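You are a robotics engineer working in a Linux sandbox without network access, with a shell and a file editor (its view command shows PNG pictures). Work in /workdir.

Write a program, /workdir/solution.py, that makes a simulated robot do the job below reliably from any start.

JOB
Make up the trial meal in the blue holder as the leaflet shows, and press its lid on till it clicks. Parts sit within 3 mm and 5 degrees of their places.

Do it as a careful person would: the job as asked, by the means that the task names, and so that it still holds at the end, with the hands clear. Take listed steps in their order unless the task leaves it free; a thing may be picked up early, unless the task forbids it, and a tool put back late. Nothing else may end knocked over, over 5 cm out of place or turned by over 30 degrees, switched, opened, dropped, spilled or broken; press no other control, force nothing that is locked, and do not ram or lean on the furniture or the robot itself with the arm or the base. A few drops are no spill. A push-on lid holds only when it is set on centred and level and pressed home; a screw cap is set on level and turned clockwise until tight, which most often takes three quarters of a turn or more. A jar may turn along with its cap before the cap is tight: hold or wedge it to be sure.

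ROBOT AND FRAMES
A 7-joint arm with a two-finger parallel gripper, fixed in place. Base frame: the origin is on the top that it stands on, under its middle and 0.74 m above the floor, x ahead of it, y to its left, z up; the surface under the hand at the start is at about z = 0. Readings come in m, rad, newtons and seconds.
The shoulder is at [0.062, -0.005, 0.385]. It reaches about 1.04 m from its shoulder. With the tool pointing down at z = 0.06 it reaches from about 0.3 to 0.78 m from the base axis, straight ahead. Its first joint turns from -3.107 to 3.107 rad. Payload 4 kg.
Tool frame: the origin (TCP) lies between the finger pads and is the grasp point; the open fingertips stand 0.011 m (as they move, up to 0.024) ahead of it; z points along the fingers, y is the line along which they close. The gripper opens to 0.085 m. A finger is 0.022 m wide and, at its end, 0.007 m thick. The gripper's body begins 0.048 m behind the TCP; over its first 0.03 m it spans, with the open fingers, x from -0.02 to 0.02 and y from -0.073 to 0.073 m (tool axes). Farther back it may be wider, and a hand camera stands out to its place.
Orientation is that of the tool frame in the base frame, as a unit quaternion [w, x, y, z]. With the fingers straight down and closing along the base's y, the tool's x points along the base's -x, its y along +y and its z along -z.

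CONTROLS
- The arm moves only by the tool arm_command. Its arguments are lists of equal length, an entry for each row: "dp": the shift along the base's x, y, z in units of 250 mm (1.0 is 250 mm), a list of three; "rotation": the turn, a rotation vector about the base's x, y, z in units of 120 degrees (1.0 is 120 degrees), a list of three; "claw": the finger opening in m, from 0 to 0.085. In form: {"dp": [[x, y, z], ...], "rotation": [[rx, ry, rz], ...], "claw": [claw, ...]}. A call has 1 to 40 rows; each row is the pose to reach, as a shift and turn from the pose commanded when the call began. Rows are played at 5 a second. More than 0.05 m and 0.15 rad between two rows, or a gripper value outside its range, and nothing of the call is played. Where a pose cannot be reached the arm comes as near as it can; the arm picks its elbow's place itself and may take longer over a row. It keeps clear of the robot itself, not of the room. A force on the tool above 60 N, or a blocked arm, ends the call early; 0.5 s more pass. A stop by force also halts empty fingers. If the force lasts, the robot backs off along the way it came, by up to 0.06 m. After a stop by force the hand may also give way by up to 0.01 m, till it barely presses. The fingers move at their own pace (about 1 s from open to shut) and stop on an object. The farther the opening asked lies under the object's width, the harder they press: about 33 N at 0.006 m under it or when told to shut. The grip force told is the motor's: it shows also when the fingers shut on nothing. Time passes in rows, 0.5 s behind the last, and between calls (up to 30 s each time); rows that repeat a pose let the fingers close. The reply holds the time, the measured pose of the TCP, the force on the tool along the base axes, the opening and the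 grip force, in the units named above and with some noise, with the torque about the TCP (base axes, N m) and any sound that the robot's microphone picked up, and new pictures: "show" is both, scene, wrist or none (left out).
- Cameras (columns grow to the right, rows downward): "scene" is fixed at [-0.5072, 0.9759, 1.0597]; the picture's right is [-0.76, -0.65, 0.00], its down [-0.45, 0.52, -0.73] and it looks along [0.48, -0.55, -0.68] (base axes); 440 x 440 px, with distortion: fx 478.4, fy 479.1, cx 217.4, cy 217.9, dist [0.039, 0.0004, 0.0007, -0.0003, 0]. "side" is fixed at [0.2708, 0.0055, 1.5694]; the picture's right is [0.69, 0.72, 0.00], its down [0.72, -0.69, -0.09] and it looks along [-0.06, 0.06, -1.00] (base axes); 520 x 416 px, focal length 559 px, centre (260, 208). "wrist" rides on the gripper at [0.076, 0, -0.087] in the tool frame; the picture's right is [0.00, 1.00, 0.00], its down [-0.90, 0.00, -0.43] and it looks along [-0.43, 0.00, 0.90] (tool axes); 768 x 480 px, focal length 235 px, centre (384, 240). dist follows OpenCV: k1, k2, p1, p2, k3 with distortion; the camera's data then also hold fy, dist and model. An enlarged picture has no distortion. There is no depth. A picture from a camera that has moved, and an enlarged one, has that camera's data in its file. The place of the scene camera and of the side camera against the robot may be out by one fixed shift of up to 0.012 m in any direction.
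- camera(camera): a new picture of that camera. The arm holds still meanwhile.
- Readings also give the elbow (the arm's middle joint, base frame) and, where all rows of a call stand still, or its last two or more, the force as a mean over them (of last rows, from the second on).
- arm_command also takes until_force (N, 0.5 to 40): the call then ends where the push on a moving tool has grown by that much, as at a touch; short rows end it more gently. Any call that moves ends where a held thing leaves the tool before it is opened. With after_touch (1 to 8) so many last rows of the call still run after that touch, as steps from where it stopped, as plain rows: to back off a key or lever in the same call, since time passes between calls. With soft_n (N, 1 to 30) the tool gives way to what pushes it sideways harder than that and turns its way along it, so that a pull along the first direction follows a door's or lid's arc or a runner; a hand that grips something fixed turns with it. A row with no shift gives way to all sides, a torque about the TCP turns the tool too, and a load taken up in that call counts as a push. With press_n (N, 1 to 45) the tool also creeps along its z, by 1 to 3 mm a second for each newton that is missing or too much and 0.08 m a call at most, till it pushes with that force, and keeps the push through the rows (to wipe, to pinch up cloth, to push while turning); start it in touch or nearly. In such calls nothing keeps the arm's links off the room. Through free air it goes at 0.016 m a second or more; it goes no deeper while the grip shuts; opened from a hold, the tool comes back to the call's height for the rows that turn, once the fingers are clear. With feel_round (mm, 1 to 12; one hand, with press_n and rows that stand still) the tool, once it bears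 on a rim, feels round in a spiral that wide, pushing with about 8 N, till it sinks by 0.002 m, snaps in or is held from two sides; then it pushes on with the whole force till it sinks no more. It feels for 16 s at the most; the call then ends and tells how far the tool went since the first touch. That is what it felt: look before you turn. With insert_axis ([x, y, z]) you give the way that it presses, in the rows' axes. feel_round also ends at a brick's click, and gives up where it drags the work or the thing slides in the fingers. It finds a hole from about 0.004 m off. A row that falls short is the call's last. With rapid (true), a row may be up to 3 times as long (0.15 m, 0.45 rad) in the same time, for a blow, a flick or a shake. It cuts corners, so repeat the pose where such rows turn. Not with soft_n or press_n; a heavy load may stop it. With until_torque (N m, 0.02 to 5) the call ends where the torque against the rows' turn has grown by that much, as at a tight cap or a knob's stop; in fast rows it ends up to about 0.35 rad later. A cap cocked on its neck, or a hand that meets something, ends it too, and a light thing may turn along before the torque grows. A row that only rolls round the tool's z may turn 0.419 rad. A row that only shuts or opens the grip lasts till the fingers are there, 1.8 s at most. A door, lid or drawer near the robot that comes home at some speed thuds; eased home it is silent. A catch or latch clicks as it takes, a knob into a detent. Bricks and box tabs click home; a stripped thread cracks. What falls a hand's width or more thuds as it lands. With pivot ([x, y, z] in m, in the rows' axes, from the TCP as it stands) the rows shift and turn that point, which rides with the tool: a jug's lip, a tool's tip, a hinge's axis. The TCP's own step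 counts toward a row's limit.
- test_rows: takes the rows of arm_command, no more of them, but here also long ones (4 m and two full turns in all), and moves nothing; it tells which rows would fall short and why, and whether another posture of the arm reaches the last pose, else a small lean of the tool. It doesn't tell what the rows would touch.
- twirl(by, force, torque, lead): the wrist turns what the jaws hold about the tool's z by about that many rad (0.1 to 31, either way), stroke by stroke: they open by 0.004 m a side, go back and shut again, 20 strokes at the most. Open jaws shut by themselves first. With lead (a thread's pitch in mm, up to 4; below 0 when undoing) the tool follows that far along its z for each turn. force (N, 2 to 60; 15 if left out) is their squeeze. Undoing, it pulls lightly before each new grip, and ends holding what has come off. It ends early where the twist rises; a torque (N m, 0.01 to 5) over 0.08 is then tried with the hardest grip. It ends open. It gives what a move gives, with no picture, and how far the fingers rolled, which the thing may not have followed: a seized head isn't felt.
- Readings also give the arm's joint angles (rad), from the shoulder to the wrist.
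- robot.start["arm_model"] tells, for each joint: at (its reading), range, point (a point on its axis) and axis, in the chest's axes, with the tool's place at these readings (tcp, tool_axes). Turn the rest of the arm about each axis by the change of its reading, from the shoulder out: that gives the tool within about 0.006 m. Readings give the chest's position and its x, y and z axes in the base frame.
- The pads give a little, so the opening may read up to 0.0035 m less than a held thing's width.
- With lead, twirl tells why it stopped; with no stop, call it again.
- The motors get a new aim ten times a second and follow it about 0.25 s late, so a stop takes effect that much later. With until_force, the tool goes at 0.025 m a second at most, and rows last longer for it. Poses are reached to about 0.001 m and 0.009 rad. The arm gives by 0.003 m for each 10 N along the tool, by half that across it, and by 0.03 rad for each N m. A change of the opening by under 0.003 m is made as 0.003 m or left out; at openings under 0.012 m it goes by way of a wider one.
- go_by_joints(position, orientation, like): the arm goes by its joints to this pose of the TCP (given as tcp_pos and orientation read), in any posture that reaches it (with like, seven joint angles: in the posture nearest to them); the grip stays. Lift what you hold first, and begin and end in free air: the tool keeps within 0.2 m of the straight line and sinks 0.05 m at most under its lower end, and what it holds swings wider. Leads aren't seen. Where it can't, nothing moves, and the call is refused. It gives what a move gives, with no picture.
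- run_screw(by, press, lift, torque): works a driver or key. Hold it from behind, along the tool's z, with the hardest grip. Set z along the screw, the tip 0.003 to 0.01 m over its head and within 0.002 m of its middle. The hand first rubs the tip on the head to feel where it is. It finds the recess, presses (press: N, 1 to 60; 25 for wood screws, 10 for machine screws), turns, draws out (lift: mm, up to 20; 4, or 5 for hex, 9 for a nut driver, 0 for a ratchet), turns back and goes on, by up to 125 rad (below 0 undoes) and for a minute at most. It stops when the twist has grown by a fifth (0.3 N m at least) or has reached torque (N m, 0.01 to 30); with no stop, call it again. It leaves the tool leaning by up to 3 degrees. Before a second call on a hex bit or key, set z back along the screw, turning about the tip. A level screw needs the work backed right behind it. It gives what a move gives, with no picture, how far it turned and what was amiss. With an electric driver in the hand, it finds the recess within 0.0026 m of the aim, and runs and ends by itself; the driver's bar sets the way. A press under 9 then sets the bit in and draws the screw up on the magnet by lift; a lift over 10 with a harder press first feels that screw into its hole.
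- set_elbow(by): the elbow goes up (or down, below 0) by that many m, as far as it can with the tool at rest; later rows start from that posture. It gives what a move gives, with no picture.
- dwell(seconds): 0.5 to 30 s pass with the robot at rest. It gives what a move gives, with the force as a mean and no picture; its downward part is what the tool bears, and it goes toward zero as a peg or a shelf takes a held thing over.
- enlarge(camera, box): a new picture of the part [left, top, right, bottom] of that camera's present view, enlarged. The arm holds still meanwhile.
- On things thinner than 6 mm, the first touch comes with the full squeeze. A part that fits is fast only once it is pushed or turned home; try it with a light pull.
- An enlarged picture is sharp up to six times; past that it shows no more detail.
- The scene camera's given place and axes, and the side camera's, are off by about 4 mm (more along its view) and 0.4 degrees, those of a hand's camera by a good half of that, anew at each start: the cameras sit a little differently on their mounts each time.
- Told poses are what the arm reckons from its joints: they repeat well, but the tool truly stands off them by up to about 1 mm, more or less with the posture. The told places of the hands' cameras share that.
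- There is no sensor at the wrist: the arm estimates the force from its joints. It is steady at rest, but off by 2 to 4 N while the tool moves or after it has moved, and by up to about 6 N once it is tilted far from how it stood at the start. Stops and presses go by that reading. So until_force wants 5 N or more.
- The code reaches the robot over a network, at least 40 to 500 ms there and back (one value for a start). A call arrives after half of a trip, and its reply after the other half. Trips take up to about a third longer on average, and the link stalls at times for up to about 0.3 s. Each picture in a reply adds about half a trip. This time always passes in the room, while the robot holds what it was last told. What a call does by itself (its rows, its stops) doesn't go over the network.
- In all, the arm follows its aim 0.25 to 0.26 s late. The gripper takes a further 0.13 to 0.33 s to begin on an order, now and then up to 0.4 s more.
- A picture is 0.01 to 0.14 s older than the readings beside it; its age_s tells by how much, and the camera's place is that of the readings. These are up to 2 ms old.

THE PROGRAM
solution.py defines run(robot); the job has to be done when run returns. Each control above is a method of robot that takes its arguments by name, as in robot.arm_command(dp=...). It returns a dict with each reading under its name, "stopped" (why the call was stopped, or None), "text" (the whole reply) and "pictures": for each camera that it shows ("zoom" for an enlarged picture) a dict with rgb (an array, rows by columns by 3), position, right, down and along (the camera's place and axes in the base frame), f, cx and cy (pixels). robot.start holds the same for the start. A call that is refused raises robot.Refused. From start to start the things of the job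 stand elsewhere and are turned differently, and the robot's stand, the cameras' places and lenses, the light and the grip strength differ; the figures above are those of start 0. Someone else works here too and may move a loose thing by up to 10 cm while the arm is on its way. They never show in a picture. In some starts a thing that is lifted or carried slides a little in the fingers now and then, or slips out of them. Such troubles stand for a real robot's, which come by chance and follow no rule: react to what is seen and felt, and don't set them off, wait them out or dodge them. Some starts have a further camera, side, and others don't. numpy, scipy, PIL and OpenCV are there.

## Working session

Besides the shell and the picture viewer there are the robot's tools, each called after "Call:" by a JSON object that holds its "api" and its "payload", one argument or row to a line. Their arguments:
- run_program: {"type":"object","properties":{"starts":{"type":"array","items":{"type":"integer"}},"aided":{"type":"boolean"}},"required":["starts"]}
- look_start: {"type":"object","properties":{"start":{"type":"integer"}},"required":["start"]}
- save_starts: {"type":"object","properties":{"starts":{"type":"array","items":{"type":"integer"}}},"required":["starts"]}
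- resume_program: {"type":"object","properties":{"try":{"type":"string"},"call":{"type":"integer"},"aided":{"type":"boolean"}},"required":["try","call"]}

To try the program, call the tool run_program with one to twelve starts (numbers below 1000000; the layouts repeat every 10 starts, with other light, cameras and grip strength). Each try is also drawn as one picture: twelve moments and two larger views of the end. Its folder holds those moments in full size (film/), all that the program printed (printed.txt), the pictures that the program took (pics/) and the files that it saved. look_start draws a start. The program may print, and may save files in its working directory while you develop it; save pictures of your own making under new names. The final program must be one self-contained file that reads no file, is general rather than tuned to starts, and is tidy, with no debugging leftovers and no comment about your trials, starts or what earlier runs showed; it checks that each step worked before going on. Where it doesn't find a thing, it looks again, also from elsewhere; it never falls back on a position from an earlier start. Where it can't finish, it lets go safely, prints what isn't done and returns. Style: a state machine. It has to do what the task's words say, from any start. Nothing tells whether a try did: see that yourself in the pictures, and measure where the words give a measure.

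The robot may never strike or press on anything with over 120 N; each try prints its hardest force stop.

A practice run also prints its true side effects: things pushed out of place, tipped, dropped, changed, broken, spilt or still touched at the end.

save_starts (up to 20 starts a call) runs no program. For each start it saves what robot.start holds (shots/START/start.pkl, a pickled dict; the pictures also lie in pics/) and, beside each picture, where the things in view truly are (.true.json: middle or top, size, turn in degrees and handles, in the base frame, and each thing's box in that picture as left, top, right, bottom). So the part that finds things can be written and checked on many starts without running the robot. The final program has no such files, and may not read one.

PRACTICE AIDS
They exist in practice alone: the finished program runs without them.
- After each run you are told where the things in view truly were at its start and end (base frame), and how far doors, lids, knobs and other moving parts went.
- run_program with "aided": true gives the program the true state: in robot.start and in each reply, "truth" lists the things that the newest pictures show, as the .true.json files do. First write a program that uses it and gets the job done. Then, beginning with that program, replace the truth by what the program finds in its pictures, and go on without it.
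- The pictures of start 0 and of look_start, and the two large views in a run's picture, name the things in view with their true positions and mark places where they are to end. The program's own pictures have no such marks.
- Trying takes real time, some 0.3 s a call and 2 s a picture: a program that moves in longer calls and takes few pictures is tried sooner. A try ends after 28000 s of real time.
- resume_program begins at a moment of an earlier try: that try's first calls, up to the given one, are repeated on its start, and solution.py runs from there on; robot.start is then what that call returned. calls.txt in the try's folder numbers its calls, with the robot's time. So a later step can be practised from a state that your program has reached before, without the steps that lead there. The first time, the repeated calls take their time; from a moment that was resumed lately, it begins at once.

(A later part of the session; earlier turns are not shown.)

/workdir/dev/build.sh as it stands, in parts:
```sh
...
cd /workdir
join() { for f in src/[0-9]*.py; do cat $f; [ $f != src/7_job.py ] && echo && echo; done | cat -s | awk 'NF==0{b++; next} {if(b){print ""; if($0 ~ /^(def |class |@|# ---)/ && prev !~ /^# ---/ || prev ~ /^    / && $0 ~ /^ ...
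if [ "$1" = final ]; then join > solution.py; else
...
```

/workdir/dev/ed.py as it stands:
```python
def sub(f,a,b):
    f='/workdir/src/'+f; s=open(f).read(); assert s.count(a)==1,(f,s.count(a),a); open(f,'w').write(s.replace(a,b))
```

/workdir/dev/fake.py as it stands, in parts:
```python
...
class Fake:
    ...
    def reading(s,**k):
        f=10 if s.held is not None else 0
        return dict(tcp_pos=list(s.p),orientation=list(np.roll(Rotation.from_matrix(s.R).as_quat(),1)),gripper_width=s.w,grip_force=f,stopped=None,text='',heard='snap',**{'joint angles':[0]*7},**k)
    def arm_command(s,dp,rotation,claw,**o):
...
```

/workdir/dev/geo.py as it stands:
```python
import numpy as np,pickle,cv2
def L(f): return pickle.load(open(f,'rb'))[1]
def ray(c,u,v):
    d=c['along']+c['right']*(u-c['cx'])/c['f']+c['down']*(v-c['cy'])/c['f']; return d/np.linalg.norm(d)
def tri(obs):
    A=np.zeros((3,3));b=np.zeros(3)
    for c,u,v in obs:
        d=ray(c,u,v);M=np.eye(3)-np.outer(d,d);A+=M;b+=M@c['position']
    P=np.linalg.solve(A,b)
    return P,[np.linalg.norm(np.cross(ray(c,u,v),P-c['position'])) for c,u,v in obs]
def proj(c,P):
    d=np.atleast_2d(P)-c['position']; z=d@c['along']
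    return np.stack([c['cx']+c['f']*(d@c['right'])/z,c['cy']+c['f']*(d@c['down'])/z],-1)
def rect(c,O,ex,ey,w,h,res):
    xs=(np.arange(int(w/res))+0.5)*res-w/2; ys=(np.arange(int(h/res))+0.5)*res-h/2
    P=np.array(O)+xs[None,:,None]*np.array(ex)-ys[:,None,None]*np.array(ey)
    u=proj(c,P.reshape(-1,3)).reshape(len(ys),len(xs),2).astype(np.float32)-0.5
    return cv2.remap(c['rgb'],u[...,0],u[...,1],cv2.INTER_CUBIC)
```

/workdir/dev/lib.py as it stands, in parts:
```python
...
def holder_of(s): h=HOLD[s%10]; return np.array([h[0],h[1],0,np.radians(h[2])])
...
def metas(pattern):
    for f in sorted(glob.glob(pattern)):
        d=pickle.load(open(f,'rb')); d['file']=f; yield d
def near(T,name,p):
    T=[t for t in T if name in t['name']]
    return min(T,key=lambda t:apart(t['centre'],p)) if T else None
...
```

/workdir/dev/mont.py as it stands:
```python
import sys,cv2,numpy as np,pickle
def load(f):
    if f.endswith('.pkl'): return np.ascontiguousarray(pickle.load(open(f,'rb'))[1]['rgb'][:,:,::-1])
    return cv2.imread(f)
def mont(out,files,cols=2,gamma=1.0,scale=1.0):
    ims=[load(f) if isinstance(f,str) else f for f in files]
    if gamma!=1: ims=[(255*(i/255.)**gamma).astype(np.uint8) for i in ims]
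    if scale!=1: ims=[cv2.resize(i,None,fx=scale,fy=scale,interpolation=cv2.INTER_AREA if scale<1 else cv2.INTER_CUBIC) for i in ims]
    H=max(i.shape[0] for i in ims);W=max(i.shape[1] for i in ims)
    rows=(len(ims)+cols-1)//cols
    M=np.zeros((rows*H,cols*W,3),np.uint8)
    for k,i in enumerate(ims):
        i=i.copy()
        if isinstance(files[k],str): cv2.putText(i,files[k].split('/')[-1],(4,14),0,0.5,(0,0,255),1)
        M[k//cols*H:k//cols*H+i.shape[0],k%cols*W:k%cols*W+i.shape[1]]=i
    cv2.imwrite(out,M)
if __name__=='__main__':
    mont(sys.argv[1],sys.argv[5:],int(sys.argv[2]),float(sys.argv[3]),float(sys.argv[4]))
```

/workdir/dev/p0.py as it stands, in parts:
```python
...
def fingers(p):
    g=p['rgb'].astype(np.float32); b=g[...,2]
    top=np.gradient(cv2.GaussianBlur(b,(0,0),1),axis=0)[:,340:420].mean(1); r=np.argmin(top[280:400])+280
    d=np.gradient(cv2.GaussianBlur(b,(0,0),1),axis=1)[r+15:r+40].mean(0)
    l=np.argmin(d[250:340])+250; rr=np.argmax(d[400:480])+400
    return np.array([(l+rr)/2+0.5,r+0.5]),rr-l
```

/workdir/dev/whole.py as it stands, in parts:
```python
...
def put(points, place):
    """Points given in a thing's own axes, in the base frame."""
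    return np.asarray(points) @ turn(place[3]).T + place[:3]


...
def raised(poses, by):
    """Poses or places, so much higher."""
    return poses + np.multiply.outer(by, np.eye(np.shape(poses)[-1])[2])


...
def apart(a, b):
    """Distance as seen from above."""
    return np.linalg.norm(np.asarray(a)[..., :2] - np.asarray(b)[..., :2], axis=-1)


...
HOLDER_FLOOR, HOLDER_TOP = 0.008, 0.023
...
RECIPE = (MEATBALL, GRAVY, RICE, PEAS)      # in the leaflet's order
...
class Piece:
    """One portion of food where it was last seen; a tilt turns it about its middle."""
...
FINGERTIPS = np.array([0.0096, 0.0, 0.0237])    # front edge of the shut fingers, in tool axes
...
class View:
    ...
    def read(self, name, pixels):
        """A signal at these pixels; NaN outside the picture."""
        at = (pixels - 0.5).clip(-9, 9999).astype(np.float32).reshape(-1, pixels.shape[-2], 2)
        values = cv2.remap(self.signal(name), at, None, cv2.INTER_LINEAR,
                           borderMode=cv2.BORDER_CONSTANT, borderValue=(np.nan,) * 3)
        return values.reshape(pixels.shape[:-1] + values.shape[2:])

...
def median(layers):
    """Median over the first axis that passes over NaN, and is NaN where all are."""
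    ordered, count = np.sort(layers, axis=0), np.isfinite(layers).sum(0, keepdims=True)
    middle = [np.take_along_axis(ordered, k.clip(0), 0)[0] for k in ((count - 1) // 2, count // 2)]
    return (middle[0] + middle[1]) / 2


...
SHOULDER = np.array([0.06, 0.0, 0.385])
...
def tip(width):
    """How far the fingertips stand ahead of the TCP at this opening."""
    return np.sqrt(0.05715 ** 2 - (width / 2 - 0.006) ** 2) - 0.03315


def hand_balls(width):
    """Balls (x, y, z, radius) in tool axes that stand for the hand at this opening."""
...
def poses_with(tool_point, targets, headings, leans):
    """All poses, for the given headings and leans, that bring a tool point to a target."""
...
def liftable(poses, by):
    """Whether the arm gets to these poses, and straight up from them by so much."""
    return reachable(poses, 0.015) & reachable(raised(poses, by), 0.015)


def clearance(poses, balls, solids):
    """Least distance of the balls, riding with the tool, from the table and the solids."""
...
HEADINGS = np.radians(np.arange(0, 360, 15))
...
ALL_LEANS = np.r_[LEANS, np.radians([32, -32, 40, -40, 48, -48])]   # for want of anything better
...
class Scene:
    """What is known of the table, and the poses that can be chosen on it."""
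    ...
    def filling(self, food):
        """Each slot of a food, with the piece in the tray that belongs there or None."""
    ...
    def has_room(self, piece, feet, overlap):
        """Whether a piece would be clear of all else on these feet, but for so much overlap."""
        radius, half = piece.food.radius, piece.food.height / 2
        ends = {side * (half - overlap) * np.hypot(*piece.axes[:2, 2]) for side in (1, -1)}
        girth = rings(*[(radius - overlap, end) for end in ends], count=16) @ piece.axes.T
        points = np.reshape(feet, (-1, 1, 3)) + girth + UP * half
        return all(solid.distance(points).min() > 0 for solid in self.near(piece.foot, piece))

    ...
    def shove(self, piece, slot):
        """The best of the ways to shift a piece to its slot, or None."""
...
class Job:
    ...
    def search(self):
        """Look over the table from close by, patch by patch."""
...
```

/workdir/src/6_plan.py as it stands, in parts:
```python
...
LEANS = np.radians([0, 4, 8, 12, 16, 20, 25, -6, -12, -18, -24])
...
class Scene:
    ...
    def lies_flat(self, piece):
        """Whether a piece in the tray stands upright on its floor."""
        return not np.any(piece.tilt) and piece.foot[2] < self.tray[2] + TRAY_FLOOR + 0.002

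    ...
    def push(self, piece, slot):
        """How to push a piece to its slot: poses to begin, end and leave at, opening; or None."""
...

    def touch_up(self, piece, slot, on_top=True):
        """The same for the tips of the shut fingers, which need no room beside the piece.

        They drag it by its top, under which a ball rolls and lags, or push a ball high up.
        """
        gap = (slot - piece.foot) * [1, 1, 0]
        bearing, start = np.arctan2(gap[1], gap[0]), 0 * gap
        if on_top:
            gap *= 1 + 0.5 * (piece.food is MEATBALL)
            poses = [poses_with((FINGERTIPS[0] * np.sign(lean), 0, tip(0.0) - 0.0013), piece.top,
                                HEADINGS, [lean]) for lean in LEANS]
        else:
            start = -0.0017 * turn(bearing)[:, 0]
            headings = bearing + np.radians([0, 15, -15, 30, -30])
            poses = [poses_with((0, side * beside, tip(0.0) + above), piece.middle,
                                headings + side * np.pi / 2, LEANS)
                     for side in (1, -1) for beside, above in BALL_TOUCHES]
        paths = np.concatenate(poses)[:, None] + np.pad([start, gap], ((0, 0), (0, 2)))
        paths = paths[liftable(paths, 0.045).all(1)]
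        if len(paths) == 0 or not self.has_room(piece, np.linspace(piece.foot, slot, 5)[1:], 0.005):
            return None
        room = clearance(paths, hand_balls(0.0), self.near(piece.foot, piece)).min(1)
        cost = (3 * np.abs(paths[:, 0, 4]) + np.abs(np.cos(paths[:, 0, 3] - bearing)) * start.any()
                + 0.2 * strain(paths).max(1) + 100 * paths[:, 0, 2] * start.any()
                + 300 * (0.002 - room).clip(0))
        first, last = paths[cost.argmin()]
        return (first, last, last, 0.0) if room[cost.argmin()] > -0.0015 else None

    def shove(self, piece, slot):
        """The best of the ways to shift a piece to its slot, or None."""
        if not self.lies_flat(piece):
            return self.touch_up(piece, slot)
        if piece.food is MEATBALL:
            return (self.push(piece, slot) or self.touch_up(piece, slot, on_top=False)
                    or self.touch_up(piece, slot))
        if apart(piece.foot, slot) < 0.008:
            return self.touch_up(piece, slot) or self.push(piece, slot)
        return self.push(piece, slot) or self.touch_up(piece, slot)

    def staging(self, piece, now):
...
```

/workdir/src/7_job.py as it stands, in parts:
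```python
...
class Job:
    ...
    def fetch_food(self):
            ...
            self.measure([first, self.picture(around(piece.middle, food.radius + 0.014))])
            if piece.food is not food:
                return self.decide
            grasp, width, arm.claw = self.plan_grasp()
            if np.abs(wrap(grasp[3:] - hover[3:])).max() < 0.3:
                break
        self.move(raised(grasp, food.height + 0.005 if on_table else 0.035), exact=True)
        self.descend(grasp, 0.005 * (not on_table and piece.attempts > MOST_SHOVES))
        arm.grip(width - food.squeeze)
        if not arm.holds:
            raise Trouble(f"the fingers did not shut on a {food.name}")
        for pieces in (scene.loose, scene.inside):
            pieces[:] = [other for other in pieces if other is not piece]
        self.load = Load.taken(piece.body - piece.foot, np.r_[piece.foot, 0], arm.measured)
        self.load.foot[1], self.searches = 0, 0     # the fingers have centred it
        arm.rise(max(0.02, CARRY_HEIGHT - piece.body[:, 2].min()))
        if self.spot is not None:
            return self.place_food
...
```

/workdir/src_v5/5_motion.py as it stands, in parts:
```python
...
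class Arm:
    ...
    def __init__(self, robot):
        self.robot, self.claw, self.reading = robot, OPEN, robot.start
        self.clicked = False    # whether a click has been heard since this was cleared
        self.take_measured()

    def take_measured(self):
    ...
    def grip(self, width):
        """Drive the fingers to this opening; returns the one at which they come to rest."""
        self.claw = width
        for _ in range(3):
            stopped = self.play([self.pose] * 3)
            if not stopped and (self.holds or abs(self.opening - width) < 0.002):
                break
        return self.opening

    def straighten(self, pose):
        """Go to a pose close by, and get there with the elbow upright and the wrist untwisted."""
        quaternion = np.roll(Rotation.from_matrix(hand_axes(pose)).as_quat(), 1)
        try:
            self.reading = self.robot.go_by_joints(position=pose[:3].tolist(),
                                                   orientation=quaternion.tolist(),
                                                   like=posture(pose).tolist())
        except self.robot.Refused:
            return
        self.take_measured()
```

Call:
{"api": "resume_program", "payload": {
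  "try": "045_start148",
  "call": 414
}}

```text
start 148: the program ran to its end; ended at 1110 s after 60 calls; force stops 0; side effects: none; picture: runs/052_start148/film.png
truly, at the start (base frame, m): four-part tray middle [0.28, 0.376, 0.019], turned -179.0 degrees; frozen meatball middle [0.505, 0.663, 0.015], turned -156.0 degrees; frozen meatball middle [0.503, 0.466, 0.015], turned -142.0 degrees; frozen meatball middle [0.411, 0.486, 0.025], turned -13.0 degrees; frozen meatball middle [0.251, 0.51, 0.025], turned 50.0 degrees; frozen meatball middle [0.076, 0.288, 0.015], turned -37.0 degrees; frozen meatball middle [0.193, 0.529, 0.015], turned -118.0 degrees; gravy pellet middle [0.343, -0.349, 0.01], turned 150.0 degrees; gravy pellet middle [0.248, -0.335, 0.01], turned -173.0 degrees; gravy pellet middle [0.249, -0.27, 0.02], turned -14.0 degrees; rice portion middle [0.458, -0.302, 0.012], turned -170.0 degrees; rice portion middle [0.114, -0.345, 0.012], turned -52.0 degrees; pea portion middle [0.276, -0.21, 0.021], turned 53.0 degrees; pea portion middle [0.509, -0.164, 0.011], turned 55.0 degrees; pea portion middle [0.381, 0.126, 0.011], turned -133.0 degrees; clear lid middle [0.291, -0.067, 0.013], turned -4.0 degrees
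truly, at the end (base frame, m): four-part tray middle [0.241, 0.15, 0.027], turned -90.0 degrees; frozen meatball middle [0.245, 0.233, 0.027], turned 86.0 degrees; frozen meatball middle [0.278, 0.232, 0.027], turned 137.0 degrees; frozen meatball middle [0.278, 0.199, 0.027], turned 18.0 degrees; frozen meatball middle [0.244, 0.165, 0.027], turned 7.0 degrees; frozen meatball middle [0.278, 0.165, 0.027], turned -127.0 degrees; frozen meatball middle [0.244, 0.199, 0.027], turned -147.0 degrees; gravy pellet middle [0.205, 0.199, 0.022], turned -48.0 degrees; gravy pellet middle [0.205, 0.166, 0.022], turned -115.0 degrees; gravy pellet middle [0.205, 0.231, 0.022], turned 14.0 degrees; rice portion middle [0.458, -0.302, 0.012], turned -170.0 degrees; rice portion middle [0.114, -0.343, 0.012], turned -56.0 degrees; pea portion middle [0.276, -0.21, 0.021], turned 53.0 degrees; pea portion middle [0.509, -0.164, 0.011], turned 55.0 degrees; pea portion middle [0.381, 0.126, 0.011], turned -133.0 degrees; clear lid middle [0.29, -0.067, 0.013], turned -4.0 degrees
0.0417 2.7s 44.0/11.1 ; 2.7s 44.0/12.1 ; 2.5s 44.0/9.9 ; 2.5s 44.0/10.6 ; 2.4s 44.0/10.3 ; 2.5s 44.0/9.6 ; 2.1s 44.0/8.7 ; 2.1s 44.0/9.5 ; 2.1s 44.0/8.7 ; 2.1s 44.0/8.6 ; 2.1s 44.0/7.9 ; 2.8s 43.6/11.2 ; 2.9s 44.0/8.9 ; 2.2s 44.0/8.2 ; 2.4s 43.6/10.0 ; 2.5s 44.0/7.9 ; 2.7s 43.6/9.5 ; 2.7s 43.6/9.8 ; 2.3s 43.6/10.7 ; 2.7s 43.6/9.9 ; 3.2s 42.8/5.0 ; 2.2s 42.8/4.9 ; 2.3s 42.8/4.3 ; 2.3s 42.8/4.2 ; 2.1s 42.8/4.1 ; 2.2s 43.2/4.5 ; 2.1s 42.8/4.5 ; 2.3s 43.2/4.2 ; 2.4s 43.2/3.8 ; 2.3s 43.2/3.7 ;
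```

```bash
cd /workdir; sed -n '84,89p' runs/045_start148/log.txt | cut -c1-130; for s in 139 140 137 136; do d=$(ls -d runs/04[45]_start$s | tail -1); echo $d $(grep " piece " $d/log.txt | head -6 | sed 's/.*grip \([0-9.]*\) \([0-9.]*\) .*/\1:\2/'); done; cat > solution.py <<'E'
import time
def run(robot):
    T = [robot.start['time_s']]
    def go(claws, show=True, dz=0, **k):
        n = len(claws)
        r = robot.arm_command(dp=[[0, 0, dz]] * n, rotation=[[0, 0, 0]] * n, claw=claws, **k)
        if show or r['stopped']: print(f"{r['time_s']-T[0]:.1f}s {r['gripper_width']*1000:.1f}/{r['grip_force']}", 'STOP' if r['stopped'] else '', end='; ')
        T[0] = r['time_s']
        return r
    for ask in (0.031, 0.030, 0.0295, 0.029, 0.0285, 0.028, 0.0275, 0.027, 0.026, 0.025):
        print(ask, end=' ')
        for k in range(2):
            go([ask]); go([ask]); go([ask] * 5); print('|', end=' ')
            go([0.046] * 2, False)
        print()
E
```

```text
 137.7   #57 arm 5  [0.5002, 0.6602, 0.092] w 0.046 0.0 F [-0.5, 0.1, 0.2] q [0.96, 1.4, -0.42, 0.44, 0.61, 1.12, 2.47]   
 137.7   #58 PIC p0058_fetch_food
 142.8   #59 arm 4  [0.5002, 0.6595, 0.0738] w 0.046 0.0 F [-0.2, -0.3, -0.4] q [0.96, 1.43, -0.42, 0.44, 0.61, 1.09, 2.46]   
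 145.0   #60 arm 7 {'until_force': 6.0} [0.4998, 0.6592, 0.0382] w 0.046 0.2 F [-0.1, -0.6, 0.8] q [0.96, 1.48, -0.41, 0.42, 0.62,
 147.0   #61 arm 3  [0.4999, 0.6593, 0.0391] w 0.0288 22.8 F [-0.8, -0.5, 0.1] q [0.96, 1.48, -0.41, 0.42, 0.62, 1.05, 2.46]   
 149.0   #62 arm 6  [0.4998, 0.6595, 0.0962] w 0.0288 22.8 F [-0.3, -0.7, -0.2] q [0.96, 1.39, -0.42, 0.44, 0.6, 1.12, 2.47]   
runs/045_start139 0.0283:8.6 0.0304:12.3 0.0279:8.5 0.03:9.9 0.0289:7.8 0.0248:0.0
runs/045_start140 0.0287:9.2 0.0308:12.1 0.0284:7.1 0.0304:12.0 0.0281:6.8 0.0252:0.0
runs/045_start137 0.0288:9.3 0.0308:12.8 0.0283:8.4 0.0297:12.2 0.0305:15.1 0.0291:9.1
runs/044_start136 0.0276:8.1 0.0308:19.5 0.0284:11.1 0.0304:18.7 0.0281:7.5 0.0284:8.9
```

Call:
{"api": "resume_program", "payload": {
  "try": "045_start148",
  "call": 60
}}

```text
start 148: the program ran to its end; ended at 267 s after 80 calls; force stops 0; side effects: none; picture: runs/053_start148/film.png
truly, at the start (base frame, m): four-part tray middle [0.28, 0.376, 0.019], turned -179.0 degrees; frozen meatball middle [0.505, 0.663, 0.015], turned -156.0 degrees; frozen meatball middle [0.503, 0.466, 0.015], turned -142.0 degrees; frozen meatball middle [0.411, 0.486, 0.025], turned -13.0 degrees; frozen meatball middle [0.251, 0.51, 0.025], turned 50.0 degrees; frozen meatball middle [0.076, 0.288, 0.015], turned -37.0 degrees; frozen meatball middle [0.193, 0.529, 0.015], turned -118.0 degrees; gravy pellet middle [0.343, -0.349, 0.01], turned 150.0 degrees; gravy pellet middle [0.248, -0.335, 0.01], turned -173.0 degrees; gravy pellet middle [0.249, -0.27, 0.02], turned -14.0 degrees; rice portion middle [0.458, -0.302, 0.012], turned -170.0 degrees; rice portion middle [0.114, -0.345, 0.012], turned -52.0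 degrees; pea portion middle [0.276, -0.21, 0.021], turned 53.0 degrees; pea portion middle [0.509, -0.164, 0.011], turned 55.0 degrees; pea portion middle [0.381, 0.126, 0.011], turned -133.0 degrees; clear lid middle [0.291, -0.067, 0.013], turned -4.0 degrees
truly, at the end (base frame, m): four-part tray middle [0.241, 0.15, 0.027], turned -90.0 degrees; frozen meatball middle [0.506, 0.663, 0.015], turned -153.0 degrees; frozen meatball middle [0.503, 0.466, 0.015], turned -142.0 degrees; frozen meatball middle [0.411, 0.486, 0.025], turned -13.0 degrees; frozen meatball middle [0.251, 0.51, 0.025], turned 50.0 degrees; frozen meatball middle [0.076, 0.288, 0.015], turned -37.0 degrees; frozen meatball middle [0.193, 0.529, 0.015], turned -118.0 degrees; gravy pellet middle [0.343, -0.349, 0.01], turned 150.0 degrees; gravy pellet middle [0.248, -0.335, 0.01], turned -173.0 degrees; gravy pellet middle [0.249, -0.27, 0.02], turned -14.0 degrees; rice portion middle [0.458, -0.302, 0.012], turned -170.0 degrees; rice portion middle [0.114, -0.345, 0.012], turned -52.0 degrees; pea portion middle [0.276, -0.21, 0.021], turned 53.0 degrees; pea portion middle [0.509, -0.164, 0.011], turned 55.0 degrees; pea portion middle [0.381, 0.126, 0.011], turned -133.0 degrees; clear lid middle [0.291, -0.067, 0.013], turned -4.0 degrees
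0.031 1.6s 30.8/0.2 ; 0.9s 30.8/0.1 ; 1.8s 30.8/0.0 ; | 1.6s 30.8/0.0 ; 1.0s 30.8/0.1 ; 1.7s 30.8/0.1 ; | 
0.03 1.6s 30.0/0.0 ; 1.0s 30.0/0.1 ; 1.8s 30.0/0.1 ; | 1.4s 30.0/0.1 ; 1.0s 30.0/0.1 ; 1.8s 30.0/0.1 ; | 
0.0295 1.6s 30.0/0.1 ; 1.0s 30.0/0.0 ; 1.8s 30.0/0.0 ; | 1.6s 30.0/0.0 ; 1.0s 30.0/0.1 ; 1.8s 30.0/0.0 ; | 
0.029 1.6s 28.8/0.1 ; 1.0s 28.8/0.2 ; 1.8s 28.8/0.1 ; | 1.6s 28.8/0.0 ; 1.0s 28.8/0.0 ; 1.8s 28.8/0.2 ; | 
0.0285 1.6s 28.8/0.1 ; 1.0s 28.8/0.1 ; 1.7s 28.8/0.1 ; | 1.4s 28.8/0.0 ; 1.0s 28.8/0.1 ; 1.8s 28.8/0.0 ; | 
0.028 1.6s 28.4/1.7 ; 1.0s 28.4/1.7 ; 1.8s 28.4/1.2 ; | 1.4s 28.4/0.2 ; 1.0s 28.4/0.2 ; 1.8s 28.4/1.0 ; | 
0.0275 1.6s 28.8/3.7 ; 0.9s 28.8/3.0 ; 1.8s 28.8/3.6 ; | 1.4s 28.4/3.3 ; 1.0s 28.4/2.7 ; 1.8s 28.4/3.0 ; | 
0.027 1.6s 28.4/4.3 ; 1.0s 28.4/4.4 ; 1.8s 28.4/3.9 ; | 1.6s 28.4/5.2 ; 1.0s 28.4/3.7 ; 1.8s 28.4/3.7 ; | 
0.026 1.4s 28.4/11.4 ; 1.0s 28.4/10.8 ; 1.8s 28.4/11.0 ; | 2.0s 28.4/11.9 ; 1.0s 28.4/13.1 ; 1.8s 28.4/13.0 ; | 
0.025 1.9s 28.4/17.1 ; 1.0s 28.4/17.0 ; 1.8s 28.4/16.8 ; | 1.4s 28.4/20.1 ; 1.0s 28.4/19.2 ; 1.8s 28.4/19.4 ; |
```

```bash
cd /workdir; cat > dev/g2.py <<'E'
import glob,re,sys,collections
import numpy as np
res={}
for d in sorted(glob.glob('runs/0[2-4][0-9]_start*')):
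    try: L=open(d+'/log.txt').read().splitlines()
    except: continue
    food=None; st=None; out=collections.defaultdict(list); prev=None; shut=[]; dur=collections.defaultdict(list)
    for l in L:
        m=re.search(r"STATE (\w+) (?:\('([a-z ]+)')?",l)
        if m: st,food=m.group(1),m.group(2); prev=None; continue
        m=re.search(r"([\d.]+) +#\d+ arm (\d+) (\{.*?\})? ?\[.*?\] w ([\d.]+) ([\d.]+) F .*?q \[.*?\] (.*)",l)
        if m and float(m.group(4))==0: shut.append(float(m.group(5)))
        if m and st=='fetch_food':
            if prev and 'until_force' in (prev.group(3) or '') and m.group(2)=='3':
                out[food].append((float(m.group(4))*1000,float(m.group(5)))); dur[food].append(float(m.group(1))-float(prev.group(1)))
            prev=m
    B=np.array([x for x in out['meatball'] if x[1]>3])
    if len(B)>3 and shut:
        res[d.split('start')[1]]=(np.median(shut),np.median(B[:,1]/(B[:,0]-25.3)),np.median([x[1] for x in out['pea portion']] or [0]),np.median([x[0] for x in out['pea portion']] or [0]),np.median([x[1] for x in out['rice portion']] or [0]),np.median([x[0] for x in out['rice portion']] or [0]),max(dur['pea portion']+dur['rice portion']+[0]))
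for k,v in sorted(res.items(),key=lambda kv:kv[1][1]): print(k,' '.join(f'{x:.1f}' for x in v),end=' | ')
E
python3 dev/g2.py
```

```text
110 19.1 2.2 5.4 31.4 4.9 45.2 2.0 | 42 27.7 2.3 3.9 31.2 4.1 45.4 2.6 | 139 16.9 2.4 4.5 31.2 4.8 45.2 2.4 | 140 19.5 2.4 5.6 31.3 4.7 44.9 2.3 | 53 20.2 2.4 4.7 30.8 5.3 45.0 1.9 | 115 14.2 2.5 5.2 31.2 5.4 44.8 2.4 | 57 19.2 2.5 4.9 30.8 4.9 45.2 1.9 | 51 18.1 2.5 3.7 31.2 5.7 45.0 2.5 | 45 20.1 2.6 4.8 31.5 5.4 44.8 2.7 | 137 25.0 2.6 5.9 31.1 5.9 45.0 2.0 | 47 27.1 2.6 3.8 31.7 4.4 45.2 2.1 | 102 23.3 2.7 4.5 31.4 5.5 44.8 1.7 | 101 20.4 2.7 5.2 31.2 5.4 44.8 1.8 | 46 24.9 2.7 3.4 31.3 3.1 45.2 2.9 | 114 26.3 2.7 6.7 31.3 6.2 45.4 1.9 | 103 16.4 2.8 5.3 31.6 5.2 44.8 2.1 | 50 25.9 2.8 5.9 31.2 5.3 45.6 2.5 | 120 21.4 2.8 5.6 31.1 5.5 44.5 2.3 | 49 14.5 2.9 4.8 31.2 4.3 45.2 2.2 | 133 21.0 2.9 5.4 31.1 6.2 45.0 2.2 | 116 25.6 2.9 5.4 31.2 6.3 45.2 1.9 | 100 14.3 3.0 5.6 31.4 5.9 44.9 2.2 | 134 28.5 3.0 5.6 31.2 6.3 45.2 1.8 | 132 19.9 3.0 6.1 30.7 5.9 45.0 2.4 | 125 28.0 3.1 7.2 31.1 7.1 44.8 2.1 | 55 24.3 3.1 6.4 31.2 6.3 44.9 1.8 | 52 17.4 3.1 6.7 30.6 6.8 44.8 2.5 | 111 22.1 3.2 5.8 31.2 6.0 45.1 2.0 | 104 27.1 3.2 4.6 31.5 5.9 45.0 1.9 | 118 32.3 3.2 6.1 31.3 6.4 45.0 1.9 | 127 28.7 3.3 5.9 31.3 6.2 44.8 1.8 | 105 16.1 3.5 7.1 31.2 7.1 44.9 2.6 | 54 18.1 3.5 6.6 31.2 6.5 44.7 2.7 | 130 30.8 3.6 7.3 31.2 6.2 45.2 2.1 | 113 32.6 3.6 6.8 31.2 6.1 44.8 1.9 | 136 31.5 3.6 7.0 30.4 6.9 44.8 2.3 | 117 26.6 3.6 6.2 31.3 6.6 45.1 2.3 | 131 25.3 3.7 7.0 30.7 5.9 45.0 1.9 | 126 24.6 3.7 5.7 30.9 6.3 45.1 2.1 | 112 35.4 3.7 6.9 30.7 6.8 44.8 1.9 | 144 19.4 3.9 7.9 31.1 7.2 45.0 2.9 | 58 30.9 4.0 6.1 31.2 6.7 45.0 1.9 | 138 32.3 4.1 6.6 30.9 6.4 44.8 1.8 | 56 24.6 4.2 8.5 30.8 7.0 45.0 2.5 | 124 22.1 4.3 7.4 31.2 6.6 45.2 2.2 | 135 27.7 4.3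 6.6 31.2 7.2 44.5 2.2 | 106 32.6 4.6 6.2 30.6 6.3 44.8 1.8 | 148 34.3 6.4 0.1 29.2 7.2 43.6 2.7 | 
```

```bash
cd /workdir/dev; python3 - <<'E'
from ed import sub
sub('5_motion.py', '''        self.clicked = False    # whether a click has been heard since this was cleared
''', '''        self.clicked = False    # whether a click has been heard since this was cleared
        self.stiffness = 0.0    # of the jaws, as felt on the last firm thing between them
''')
sub('5_motion.py', '''                break
        return self.opening

''', '''                break
        return self.opening

    def pinch(self, food, width):
        """Shut the fingers on a piece of food of this width, as lightly as is safe.

        Stiff jaws sink further into soft food, and are asked for a little less: once they are
        near the opening asked, they drive on to it with all their force.
        """
        sinking = np.interp(self.stiffness, (3800, 4800), (0, 0.001)) * (food is not MEATBALL)
        self.grip(width - food.squeeze - sinking)
        if not self.holds:
            self.grip(self.claw - 0.0032)
        elif food is MEATBALL:
            self.stiffness = self.reading["grip_force"] / max(self.opening - self.claw, 0.003)

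''')
sub('7_job.py', "        arm.grip(width - food.squeeze)\n", "        arm.pinch(food, width)\n")
E
cd ..; for s in 134 144; do grep " inside\| tray \[" runs/045_start$s/log.txt | tail -4 | cut -c1-330; grep "carry_food" runs/045_start$s/log.txt | tail -3; done; python3 dev/final.py runs/045_start134 runs/045_start144
```

```text
1004.9  tray [0.9 0.4] 0.1 err [-0.7  0. ] z 0.008 tilt 0 yaw -90.0
1004.9  inside 13 m0[-0.0, -0.1] m1[0.7, -0.5] m2[-0.1, 0.8] m3[0.6, -0.2] m4[0.6, 0.3] m5[1.0, -0.5] g0[0.2, -1.0] g1[-0.7, 0.3] g2[-0.2, 0.1] r0[0.0, 0.9] r1[0.5, 0.1] p0[2.7, -0.8] p1[0.5, -0.8]
1049.0  tray [0.8 0.3] 0.0 err [-0.9  0.2] z 0.008 tilt 0 yaw -90.0
1049.0  inside 14 m0[-0.2, -0.2] m1[0.6, -0.5] m2[-0.2, 0.7] m3[0.6, -0.2] m4[0.6, 0.3] m5[1.1, -0.5] g0[0.2, -1.1] g1[-0.6, 0.2] g2[-0.2, 0.0] r0[0.0, 0.8] r1[0.6, 0.0] p0[2.6, -1.0] p1[1.2, -0.8] p2[0.0, 0.7]
 910.2    carry_food off [0.0, 0.0] drop 23.0 hd 135 lean 25
 959.9    carry_food off [-0.0, -23.0] drop 0.5 hd 165 lean 20
1039.4    carry_food off [0.0, 0.0] drop 12.5 hd 165 lean 16
1397.8  tray [0.  0.3] 0.4 err [ 1.2 -0.5] z 0.008 tilt 0 yaw -90.0
1397.8  inside 14 m0[0.3, 0.6] m1[-1.3, -0.1] m2[0.1, 0.7] m3[-0.1, -0.1] m4[-0.2, -0.1] m5[-0.1, 0.2] g0[1.3, 0.3] g1[1.2, 0.4] g2[0.6, 0.8] r0[1.0, 0.6] r1[0.7, 0.0] p0[-2.5, 1.1] p1[0.3, -0.1] p2[1.4, 1.7]
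1423.9  tray [-0.2  0. ] 0.4 err [ 1.  -1.2] z 0.008 tilt 0 yaw -90.0
1423.9  inside 14 m0[0.2, 0.4] m1[-1.3, -0.3] m2[0.0, 0.5] m3[-0.2, -0.4] m4[-0.3, -0.1] m5[-0.2, 0.1] g0[1.2, 0.1] g1[1.1, 0.3] g2[0.5, 0.7] r0[0.8, 0.5] r1[0.5, -0.1] p0[-2.7, 1.0] p1[0.1, -0.1] p2[0.2, 0.5]
 849.7    carry_food off [0.0, 0.0] drop 23.0 hd 135 lean 25
 888.3    carry_food off [0.0, -23.0] drop 0.5 hd 165 lean 20
1388.2    carry_food off [0.0, 0.0] drop 12.5 hd 165 lean 16
134 tray [0. 1.] worst 3.1 m0(-0.7,0.0) m1(0.3,-1.0) m2(-0.3,0.0) m3(1.0,0.0) m4(1.0,1.0) m5(1.7,0.0) g0(0.3,-1.0) g1(-0.3,0.0) g2(-0.0,0.0) r0(-0.0,1.2) r1(0.0,-0.2) p0(3.0,-0.7)!! p1(1.0,-0.3) p2(-0.0,1.0)
144 tray [1. 1.] worst 3.3 m0(-0.7,0.0) m1(-1.7,-1.0) m2(-0.3,0.0) m3(-0.0,0.0) m4(-1.0,0.0) m5(-0.3,0.0) g0(1.3,0.0) g1(0.7,-0.0) g2(1.0,0.0) r0(-0.0,0.2) r1(0.0,-0.2) p0(-3.0,1.3)!! p1(0.0,0.7) p2(1.0,-0.0)
```

```bash
cd /workdir; cat dev/build.sh; sed -n 1,60p dev/fake.py; grep -n "FINGERTIPS" src/*.py
```

```text
#!/bin/bash
# dev build (with hooks, and optionally an experiment file) or final build
cd /workdir
join() { for f in src/[0-9]*.py; do cat $f; [ $f != src/7_job.py ] && echo && echo; done | cat -s | awk 'NF==0{b++; next} {if(b){print ""; if($0 ~ /^(def |class |@|# ---)/ && prev !~ /^# ---/ || prev ~ /^    / && $0 ~ /^[A-Z#]/) print ""}; b=0; print; prev=$0}'; }
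if [ "$1" = final ]; then join > solution.py; else
{ join; cat dev/hooks.py; [ -n "$1" ] && cat $1; } > solution.py; fi
python3 -m py_compile solution.py && wc -l solution.py
"""Logic test with a kinematic robot and true perception."""
from lib import *
import whole as W
LEAF={}
for d in glob.glob('/workdir/runs/01[45]_start3?'):
    LEAF[int(d[-1])]=list(metas(d+'/p*.pkl'))[-1]['leaflet']
MATS=pickle.load(open('/workdir/dev/mats.pkl','rb')) if os.path.exists('/workdir/dev/mats.pkl') else {}
class Fake:
    class Refused(Exception): pass
    def __init__(s,L,seed):
        s.rng=np.random.default_rng(seed); s.start=pickle.load(open(f'/workdir/shots/{L}/start.pkl','rb')); s.L=L
        s.p=np.array(s.start['tcp_pos']); s.R=rotation_of(s.start); s.w=0.085; s.held=None; s.rows=0; s.calls=0
        s.pieces=[]
        T=list({(t['name'],tuple(t['centre'])):t for m in list(metas(glob.glob(f'/workdir/runs/01[45]_start3{L}')[0]+'/p*.pkl'))[:11] for t in m['truth']}.values())
        for t in T:
            f=next((f for f in RECIPE if f.name in t['name']),None)
            if f and all(apart(t['centre'],q.foot)>0.01 for q in s.pieces): s.pieces.append(Piece(f,np.r_[t['centre'][:2],t['centre'][2]-f.height/2]))
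            if 'tray' in t['name']: s.tray=np.r_[t['centre'][:2],0,np.radians(t['yaw'])]
            if 'lid' in t['name']: s.lid=np.r_[t['centre'][:2],0,np.radians(t['yaw'])]
    def reading(s,**k):
        f=10 if s.held is not None else 0
        return dict(tcp_pos=list(s.p),orientation=list(np.roll(Rotation.from_matrix(s.R).as_quat(),1)),gripper_width=s.w,grip_force=f,stopped=None,text='',heard='snap',**{'joint angles':[0]*7},**k)
    def arm_command(s,dp,rotation,claw,**o):
        dp=np.array(dp)*0.25; R=Rotation.from_rotvec(np.array(rotation)*np.radians(120)); s.rows+=len(dp); s.calls+=1
        assert np.linalg.norm(np.diff(np.r_[[[0,0,0]],dp],axis=0),axis=1).max()<0.05
        RR=Rotation.concatenate([Rotation.identity(),R]); assert (RR[1:]*RR[:-1].inv()).magnitude().max()<0.15
        s.p=s.p+dp[-1]; s.R=R[-1].as_matrix()@s.R; c=claw[-1]; j=s.job
        if s.held is None and c<s.w-1e-4 and s.p[2]<0.08:
            st=s.state
            if st=='fetch_tray' and c==0: s.held='tray'; s.w=0.004
            elif st=='fetch_lid' and c==0: s.held='lid'; s.w=0.022
            elif st=='fetch_food' and c<2*j.piece.food.radius:
                s.held=min(s.pieces,key=lambda q:apart(q.foot,j.piece.foot)); s.off=(s.held.foot-s.p)@s.R; s.w=c+0.003
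            else: s.w=c
        elif s.held is not None and c>s.w:
            if isinstance(s.held,Piece):
                f=s.p+s.R@s.off; lv=0.012 if j.seated and j.scene.in_holder(Piece(None,f)) else 0
                s.drops.append((s.held.food.name[0],round((f[2]-lv)*1000),round(np.degrees(j.arm.pose[4]))))
                s.held.foot=np.r_[f[:2]+s.rng.normal(0,s.noise,2),lv]
            s.held=None; s.w=c
        elif s.held is None: s.w=c
        r=s.reading()
        if s.state=='nudge' and o and abs(dp[-1][2])<1e-4:
            q=min(s.pieces,key=lambda q:apart(q.foot,j.piece.foot)); n=dp[-1]/np.linalg.norm(dp[-1]); q.foot=q.foot+dp[-1]-0.002*n
        if o and s.state in('seat_tray','press_lid'): s.p[2]+=0.004; r=s.reading(); r['stopped']='force'
        return r
def go(L,seed,noise=0.0006):
    r=Fake(L,seed); r.noise=noise; r.drops=[]; j=r.job=Job(r); sc=j.scene; h=holder_of(L)
    copy=lambda q:Piece(q.food,q.foot+np.r_[r.rng.normal(0,0.0003,2),0])
    j.enlarged=lambda box:None; j.slide=lambda *a:0.0
    class P: 
        cell=0.0025; u,v=np.arange(-.64,.64,cell),np.arange(-.48,.48,cell); points=put(np.stack(np.broadcast_arrays(u,v[:,None],0.0),-1),h)
    W.plain_table=lambda p:np.ones(p.points.shape[:2],bool); W.tray_way_round=lambda v,p:p
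    W.fit_flat=lambda v,b,p,*a:(p,1.0); W.shows=lambda v,p:True; W.rim_shows=lambda *a:True
    W.find_contents=lambda v,t:[copy(q) for q in r.pieces if sc.in_holder(q)]
    W.identify=W.fit_piece=lambda v,p,*a:copy(min(r.pieces,key=lambda q:apart(q.foot,p.foot)))
    def stock(*a,**k):
        sc.loose=[copy(q) for q in r.pieces if not(j.seated and sc.in_holder(q))]; sc.table=P; sc.lid=r.lid; sc.mats=MATS.get(L,[])
        if not j.seated: sc.tray=r.tray
        return j.inspect if j.seated else j.decide
src/3_vision.py:6:FINGERTIPS = np.array([0.0096, 0.0, 0.0237])    # front edge of the shut fingers, in tool axes
src/4_find.py:53:    x, y = view.pixels(view.tcp + view.tool_axes @ FINGERTIPS).astype(int)
src/4_find.py:70:        tips = fingers.pixels(fingers.tcp + fingers.tool_axes @ FINGERTIPS)
src/6_plan.py:230:            poses = [poses_with((FINGERTIPS[0] * np.sign(lean), 0, tip(0.0) - 0.0013), piece.top,
```

```bash
cd /workdir; sed -n 1,30p dev/lib.py; cat > dev/cover.py <<'E'
from lib import *
import whole as W, time
LEAF={}
for d in glob.glob('/workdir/runs/01[45]_start3?'):
    LEAF[int(d[-1])]=list(metas(d+'/p*.pkl'))[-1]['leaflet']
for L in (0,4,1,5):
    sc=Scene(); sc.holder=holder_of(L); sc.leaflet=LEAF[L]; sc.tray=raised(sc.holder,HOLDER_FLOOR)
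    allp=[(f,k,s) for f in RECIPE for k,(s,_) in enumerate(sc.filling(f))]
    out=[]
    for n,(f,k,s) in enumerate(allp):
        row=''
        for full in (0,1):
            for a in np.arange(8)*np.pi/4:
                p=Piece(f,put((0.0025,0,0),np.r_[s,sc.tray[3]+a]),sure=True)
                sc.inside=[Piece(g,t,sure=True) for m,(g,_,t) in enumerate(allp) if m!=n and (full or m<n)]+[p]
                r=sc.shove(p,s)
                row+='.' if r is None else 'P' if r[3]>0 else ('t' if abs(r[0][4])<0.45 else 'T')
            row+=' '
        out.append(f'{f.name[0]}{k}:{row}')
    print(L,' '.join(out),flush=True)
E
cd dev; time python3 cover.py
```

```text
import sys,glob,pickle,json,time,re
sys.path.insert(0,'/workdir/dev')
src=''.join(open(f).read() for f in sorted(glob.glob('/workdir/src/[0-9]*.py')))
open('/workdir/dev/whole.py','w').write(src)
from whole import *
from mont import mont
from geo import L
np.set_printoptions(precision=3,suppress=True,linewidth=200)
def truth_of(s):
    T={}
    for f in glob.glob(f'/workdir/shots/{s%10}/pics/*.true.json'):
        for t in json.load(open(f))['things']: T[(t['name'],tuple(t['centre']))]=t
    return list(T.values())
HOLD={0:(.24,.2,-90),2:(.24,.2,-90),3:(.24,.2,-90),4:(.24,.15,-90),8:(.24,.15,-90),1:(.3111,-.0283,-135),7:(.3111,-.0283,-135),5:(.3818,.0424,-135),6:(.3818,.0424,-135),9:(.3818,.0424,-135)}
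def holder_of(s): h=HOLD[s%10]; return np.array([h[0],h[1],0,np.radians(h[2])])
class Cam:
    def __init__(s,shift=0,e=None): s.shift=shift; s.error=np.zeros(6) if e is None else e; s.white=np.ones(3,np.float32)
def gray(m,lo,hi): return cv2.cvtColor((np.nan_to_num((m-lo)/(hi-lo)).clip(0,1)*255).astype(np.uint8),cv2.COLOR_GRAY2BGR)
def draw(v,body,sig=None,reach=0.003,usable=None,gamma=0.8):
    im=np.ascontiguousarray((255*(np.nan_to_num(v.rgb)/255)**gamma)[...,::-1].astype(np.uint8))
    h=cv2.convexHull((v.pixels(body)*8-4).astype(np.int32)); cv2.polylines(im,[h],True,(0,255,255),1,cv2.LINE_AA,3)
    if sig:
        for p in Outline(v,body,sig,reach,usable).found: cv2.circle(im,tuple((p*8-4).astype(int)),12,(255,0,255),-1,cv2.LINE_AA,3)
    return im
import os
CAL2=pickle.load(open('/workdir/dev/cal2.pkl','rb')) if os.path.exists('/workdir/dev/cal2.pkl') else {}
def loadp(f,error=None):
    if error is None: error=CAL2.get(os.path.dirname(f))
    d=pickle.load(open(f,'rb')); p=dict(d['pic']); p['rgb']=cv2.imread(f[:-4]+'.png')[...,::-1]
    c=Cam(d['shift'],d['error'] if error is None else error); c.white=d['white']; d['view']=View(p,c); d['file']=f; return d
0 m0:tttttttt tttttttt  m1:PPtttttt tttttttt  m2:tttPPtPt tttttttt  m3:tttttPPt tttttttt  m4:tPtttttt tttttttt  m5:tttttttt tttttttt  g0:tttttttt tttttttt  g1:tttttttt tttttttt  g2:tttttttt tttttttt  r0:tttttttt tttttttt  r1:tttttttt tttttttt  p0:..tt.... ........  p1:tttttttt tttttttt  p2:tttttttt tttttttt 
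4 m0:PttttttP tttttttt  m1:PPtttttt tttttttt  m2:ttttPPPP tttttttt  m3:tttttPPP tttttttt  m4:PPtttttP tttttttt  m5:tttttttt tttttttt  g0:tttttttt tttttttt  g1:tttttttt tttttttt  g2:tttttttt tttttttt  r0:tttttttt tttttttt  r1:tttttttt tttttttt  p0:..ttt... ..ttt...  p1:tttttttt tttttttt  p2:tttttttt tttttttt 
1 m0:tttttttt tttttttt  m1:PPtttttt tttttttt  m2:ttttPtPP tttttttt  m3:tttttPtt tttttttt  m4:PPtttttt tttttttt  m5:tttttttt tttttttt  g0:tttttttt tttttttt  g1:tttttttt tttttttt  g2:tttttttt tttttttt  r0:tttttttt tttttttt  r1:tttttttt tttttttt  p0:.PPt.... ........  p1:tttttttt tttttttt  p2:tttttttt tttttttt 
5 m0:tttttttt tttttttt  m1:PPtttttt tttttttt  m2:tttPPtPP tttttttt  m3:tttttPPt tttttttt  m4:tPtttttt tttttttt  m5:tttttttt tttttttt  g0:tttttttt tttttttt  g1:tttttttt tttttttt  g2:tttttttt tttttttt  r0:tttttttt tttttttt  r1:tttttttt tttttttt  p0:.PPt.... ........  p1:tttttttt tttttttt  p2:tttttttt tttttttt 
real	5m30.040s
user	5m27.998s
sys	0m2.035s
```

```bash
cd /workdir/dev; cat > c2.py <<'E'
from lib import *
LEAF={}
for d in glob.glob('/workdir/runs/01[45]_start3?'):
    LEAF[int(d[-1])]=list(metas(d+'/p*.pkl'))[-1]['leaflet']
for L in (5,0,4):
    sc=Scene(); sc.holder=holder_of(L); sc.leaflet=LEAF[L]; sc.tray=raised(sc.holder,HOLDER_FLOOR)
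    allp=[(f,k,s) for f in RECIPE for k,(s,_) in enumerate(sc.filling(f))]
    for n in (11,12):
        f,k,s=allp[n]
        p=Piece(f,put((0.0025,0,0),np.r_[s,sc.tray[3]]),sure=True)
        sc.inside=[Piece(g,t,sure=True) for m,(g,_,t) in enumerate(allp) if m!=n]+[p]
        print(L,n,s,apart(s,SHOULDER),sc.has_room(p,np.linspace(p.foot,s,5)[1:],0.005))
        for lean in ALL_LEANS:
            poses=poses_with((FINGERTIPS[0]*np.sign(lean),0,tip(0.0)-0.0013),p.top,HEADINGS,[lean])
            ok=liftable(poses,0.045); room=clearance(poses,hand_balls(0.0),sc.near(p.foot,p))
            print('  ',round(np.degrees(lean)),ok.sum(),np.round(room[ok].max()*1000,1) if ok.any() else '',end=';')
        print()
E
python3 c2.py
```

```text
5 11 [0.3   0.011 0.012] 0.23983931823228197 True
   0 0 ;   4 0 ;   8 9 -3.9;   12 11 -3.7;   16 12 -3.5;   20 13 -1.9;   25 13 -1.5;   -6 2 -3.9;   -12 1 -4.2;   -18 0 ;   -24 0 ;   32 14 -0.2;   -32 0 ;   40 15 0.1;   -40 0 ;   48 16 0.9;   -48 1 -1.0;
5 12 [ 0.351 -0.04   0.012] 0.29361442185844544 True
   0 22 3.4;   4 20 3.6;   8 18 4.0;   12 17 3.7;   16 16 3.4;   20 16 3.1;   25 16 2.7;   -6 18 4.1;   -12 8 3.7;   -18 4 3.3;   -24 2 2.7;   32 16 1.3;   -32 1 -2.3;   40 16 1.3;   -40 0 ;   48 17 0.4;   -48 1 -0.9;
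0 11 [0.204 0.12  0.012] 0.18721562434796943 True
   0 0 ;   4 0 ;   8 0 ;   12 0 ;   16 6 -3.5;   20 8 -3.1;   25 10 -2.5;   -6 0 ;   -12 0 ;   -18 0 ;   -24 0 ;   32 12 -0.7;   -32 0 ;   40 14 0.1;   -40 0 ;   48 15 0.9;   -48 1 -33.9;
0 12 [0.276 0.12  0.012] 0.2473574134728935 True
   0 0 ;   4 7 -1.1;   8 11 2.1;   12 12 3.7;   16 13 3.4;   20 13 3.1;   25 13 2.4;   -6 5 1.8;   -12 3 3.7;   -18 0 ;   -24 0 ;   32 15 1.3;   -32 0 ;   40 15 1.3;   -40 0 ;   48 16 0.4;   -48 0 ;
4 11 [0.204 0.07  0.012] 0.15984270393108346 True
   0 0 ;   4 0 ;   8 0 ;   12 0 ;   16 0 ;   20 4 -3.1;   25 8 -2.5;   -6 0 ;   -12 0 ;   -18 0 ;   -24 0 ;   32 10 -0.7;   -32 0 ;   40 12 0.1;   -40 0 ;   48 14 0.9;   -48 0 ;
4 12 [0.276 0.07  0.012] 0.2273448701862437 True
   0 0 ;   4 0 ;   8 6 0.1;   12 9 2.9;   16 11 3.4;   20 11 3.1;   25 13 2.7;   -6 0 ;   -12 0 ;   -18 0 ;   -24 0 ;   32 13 1.3;   -32 0 ;   40 15 1.4;   -40 0 ;   48 15 0.4;   -48 0 ;
```

```bash
cd /workdir/dev; python3 - <<'E'
from ed import sub
sub('6_plan.py', '''            poses = [poses_with((FINGERTIPS[0] * np.sign(lean), 0, tip(0.0) - 0.0013), piece.top,
                                HEADINGS, [lean]) for lean in LEANS]
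''', '''            poses = [poses_with((FINGERTIPS[0] * np.sign(lean), 0, tip(0.0) - 0.0013), piece.top,
                                HEADINGS, [lean]) for lean in LEANS]
            if piece.food is not MEATBALL and self.lies_flat(piece):    # also off its middle
                poses += [pose + np.c_[np.cos(HEADINGS), np.sin(HEADINGS), np.zeros((24, 3))]
                          * 0.005 * np.sign(lean) for pose, lean in zip(poses, LEANS)]
''')
E
grep -n "cost = (3 \* np.abs" -B4 -A5 ../src/6_plan.py
```

```text
242-        paths = paths[liftable(paths, 0.045).all(1)]
243-        if len(paths) == 0 or not self.has_room(piece, np.linspace(piece.foot, slot, 5)[1:], 0.005):
244-            return None
245-        room = clearance(paths, hand_balls(0.0), self.near(piece.foot, piece)).min(1)
246:        cost = (3 * np.abs(paths[:, 0, 4]) + np.abs(np.cos(paths[:, 0, 3] - bearing)) * start.any()
247-                + 0.2 * strain(paths).max(1) + 100 * paths[:, 0, 2] * start.any()
248-                + 300 * (0.002 - room).clip(0))
249-        first, last = paths[cost.argmin()]
250-        return (first, last, last, 0.0) if room[cost.argmin()] > -0.0015 else None
251-
```

```bash
cd /workdir/dev; python3 - <<'E'
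from ed import sub
sub('6_plan.py', '''            poses = [poses_with((FINGERTIPS[0] * np.sign(lean), 0, tip(0.0) - 0.0013), piece.top,
                                HEADINGS, [lean]) for lean in LEANS]
            if piece.food is not MEATBALL and self.lies_flat(piece):    # also off its middle
                poses += [pose + np.c_[np.cos(HEADINGS), np.sin(HEADINGS), np.zeros((24, 3))]
                          * 0.005 * np.sign(lean) for pose, lean in zip(poses, LEANS)]
''', '''            points = np.c_[np.sign(LEANS) * (FINGERTIPS[0] - aside * np.cos(LEANS)), 0 * LEANS,
                           tip(0.0) - 0.0013 + aside * np.abs(np.sin(LEANS))]
            poses = [poses_with(point, piece.top, HEADINGS, [lean])
                     for point, lean in zip(points, LEANS)]
''')
sub('6_plan.py', '''    def touch_up(self, piece, slot, on_top=True):
        """The same for the tips of the shut fingers, which need no room beside the piece.

        They drag it by its top, under which a ball rolls and lags, or push a ball high up.
        """''', '''    def touch_up(self, piece, slot, on_top=True, aside=0.0):
        """The same for the tips of the shut fingers, which need no room beside the piece.

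        They drag it by its top, at or aside from the middle of that, or push a ball high up.
        A ball that is dragged rolls, and lags behind the fingers.
        """''')
sub('6_plan.py', '''        if apart(piece.foot, slot) < 0.008:
            return self.touch_up(piece, slot) or self.push(piece, slot)
        return self.push(piece, slot) or self.touch_up(piece, slot)
''', '''        drag = self.touch_up(piece, slot) or self.touch_up(piece, slot, aside=0.005)
        return drag if drag and apart(piece.foot, slot) < 0.008 else self.push(piece, slot) or drag
''')
E
sed -i 's/for n,(f,k,s) in enumerate(allp):/for n,(f,k,s) in list(enumerate(allp))[11:12]:/' cover.py; time python3 cover.py
```

```text
0 p0:tttttttt tttttttt 
4 p0:tttttttt tttttttt 
1 p0:tttttttt tttttttt 
5 p0:tttttttt tttttttt 
real	0m1.905s
user	0m2.020s
sys	0m0.080s
```

```bash
cd /workdir; dev/build.sh
```

```text
2077 solution.py
```

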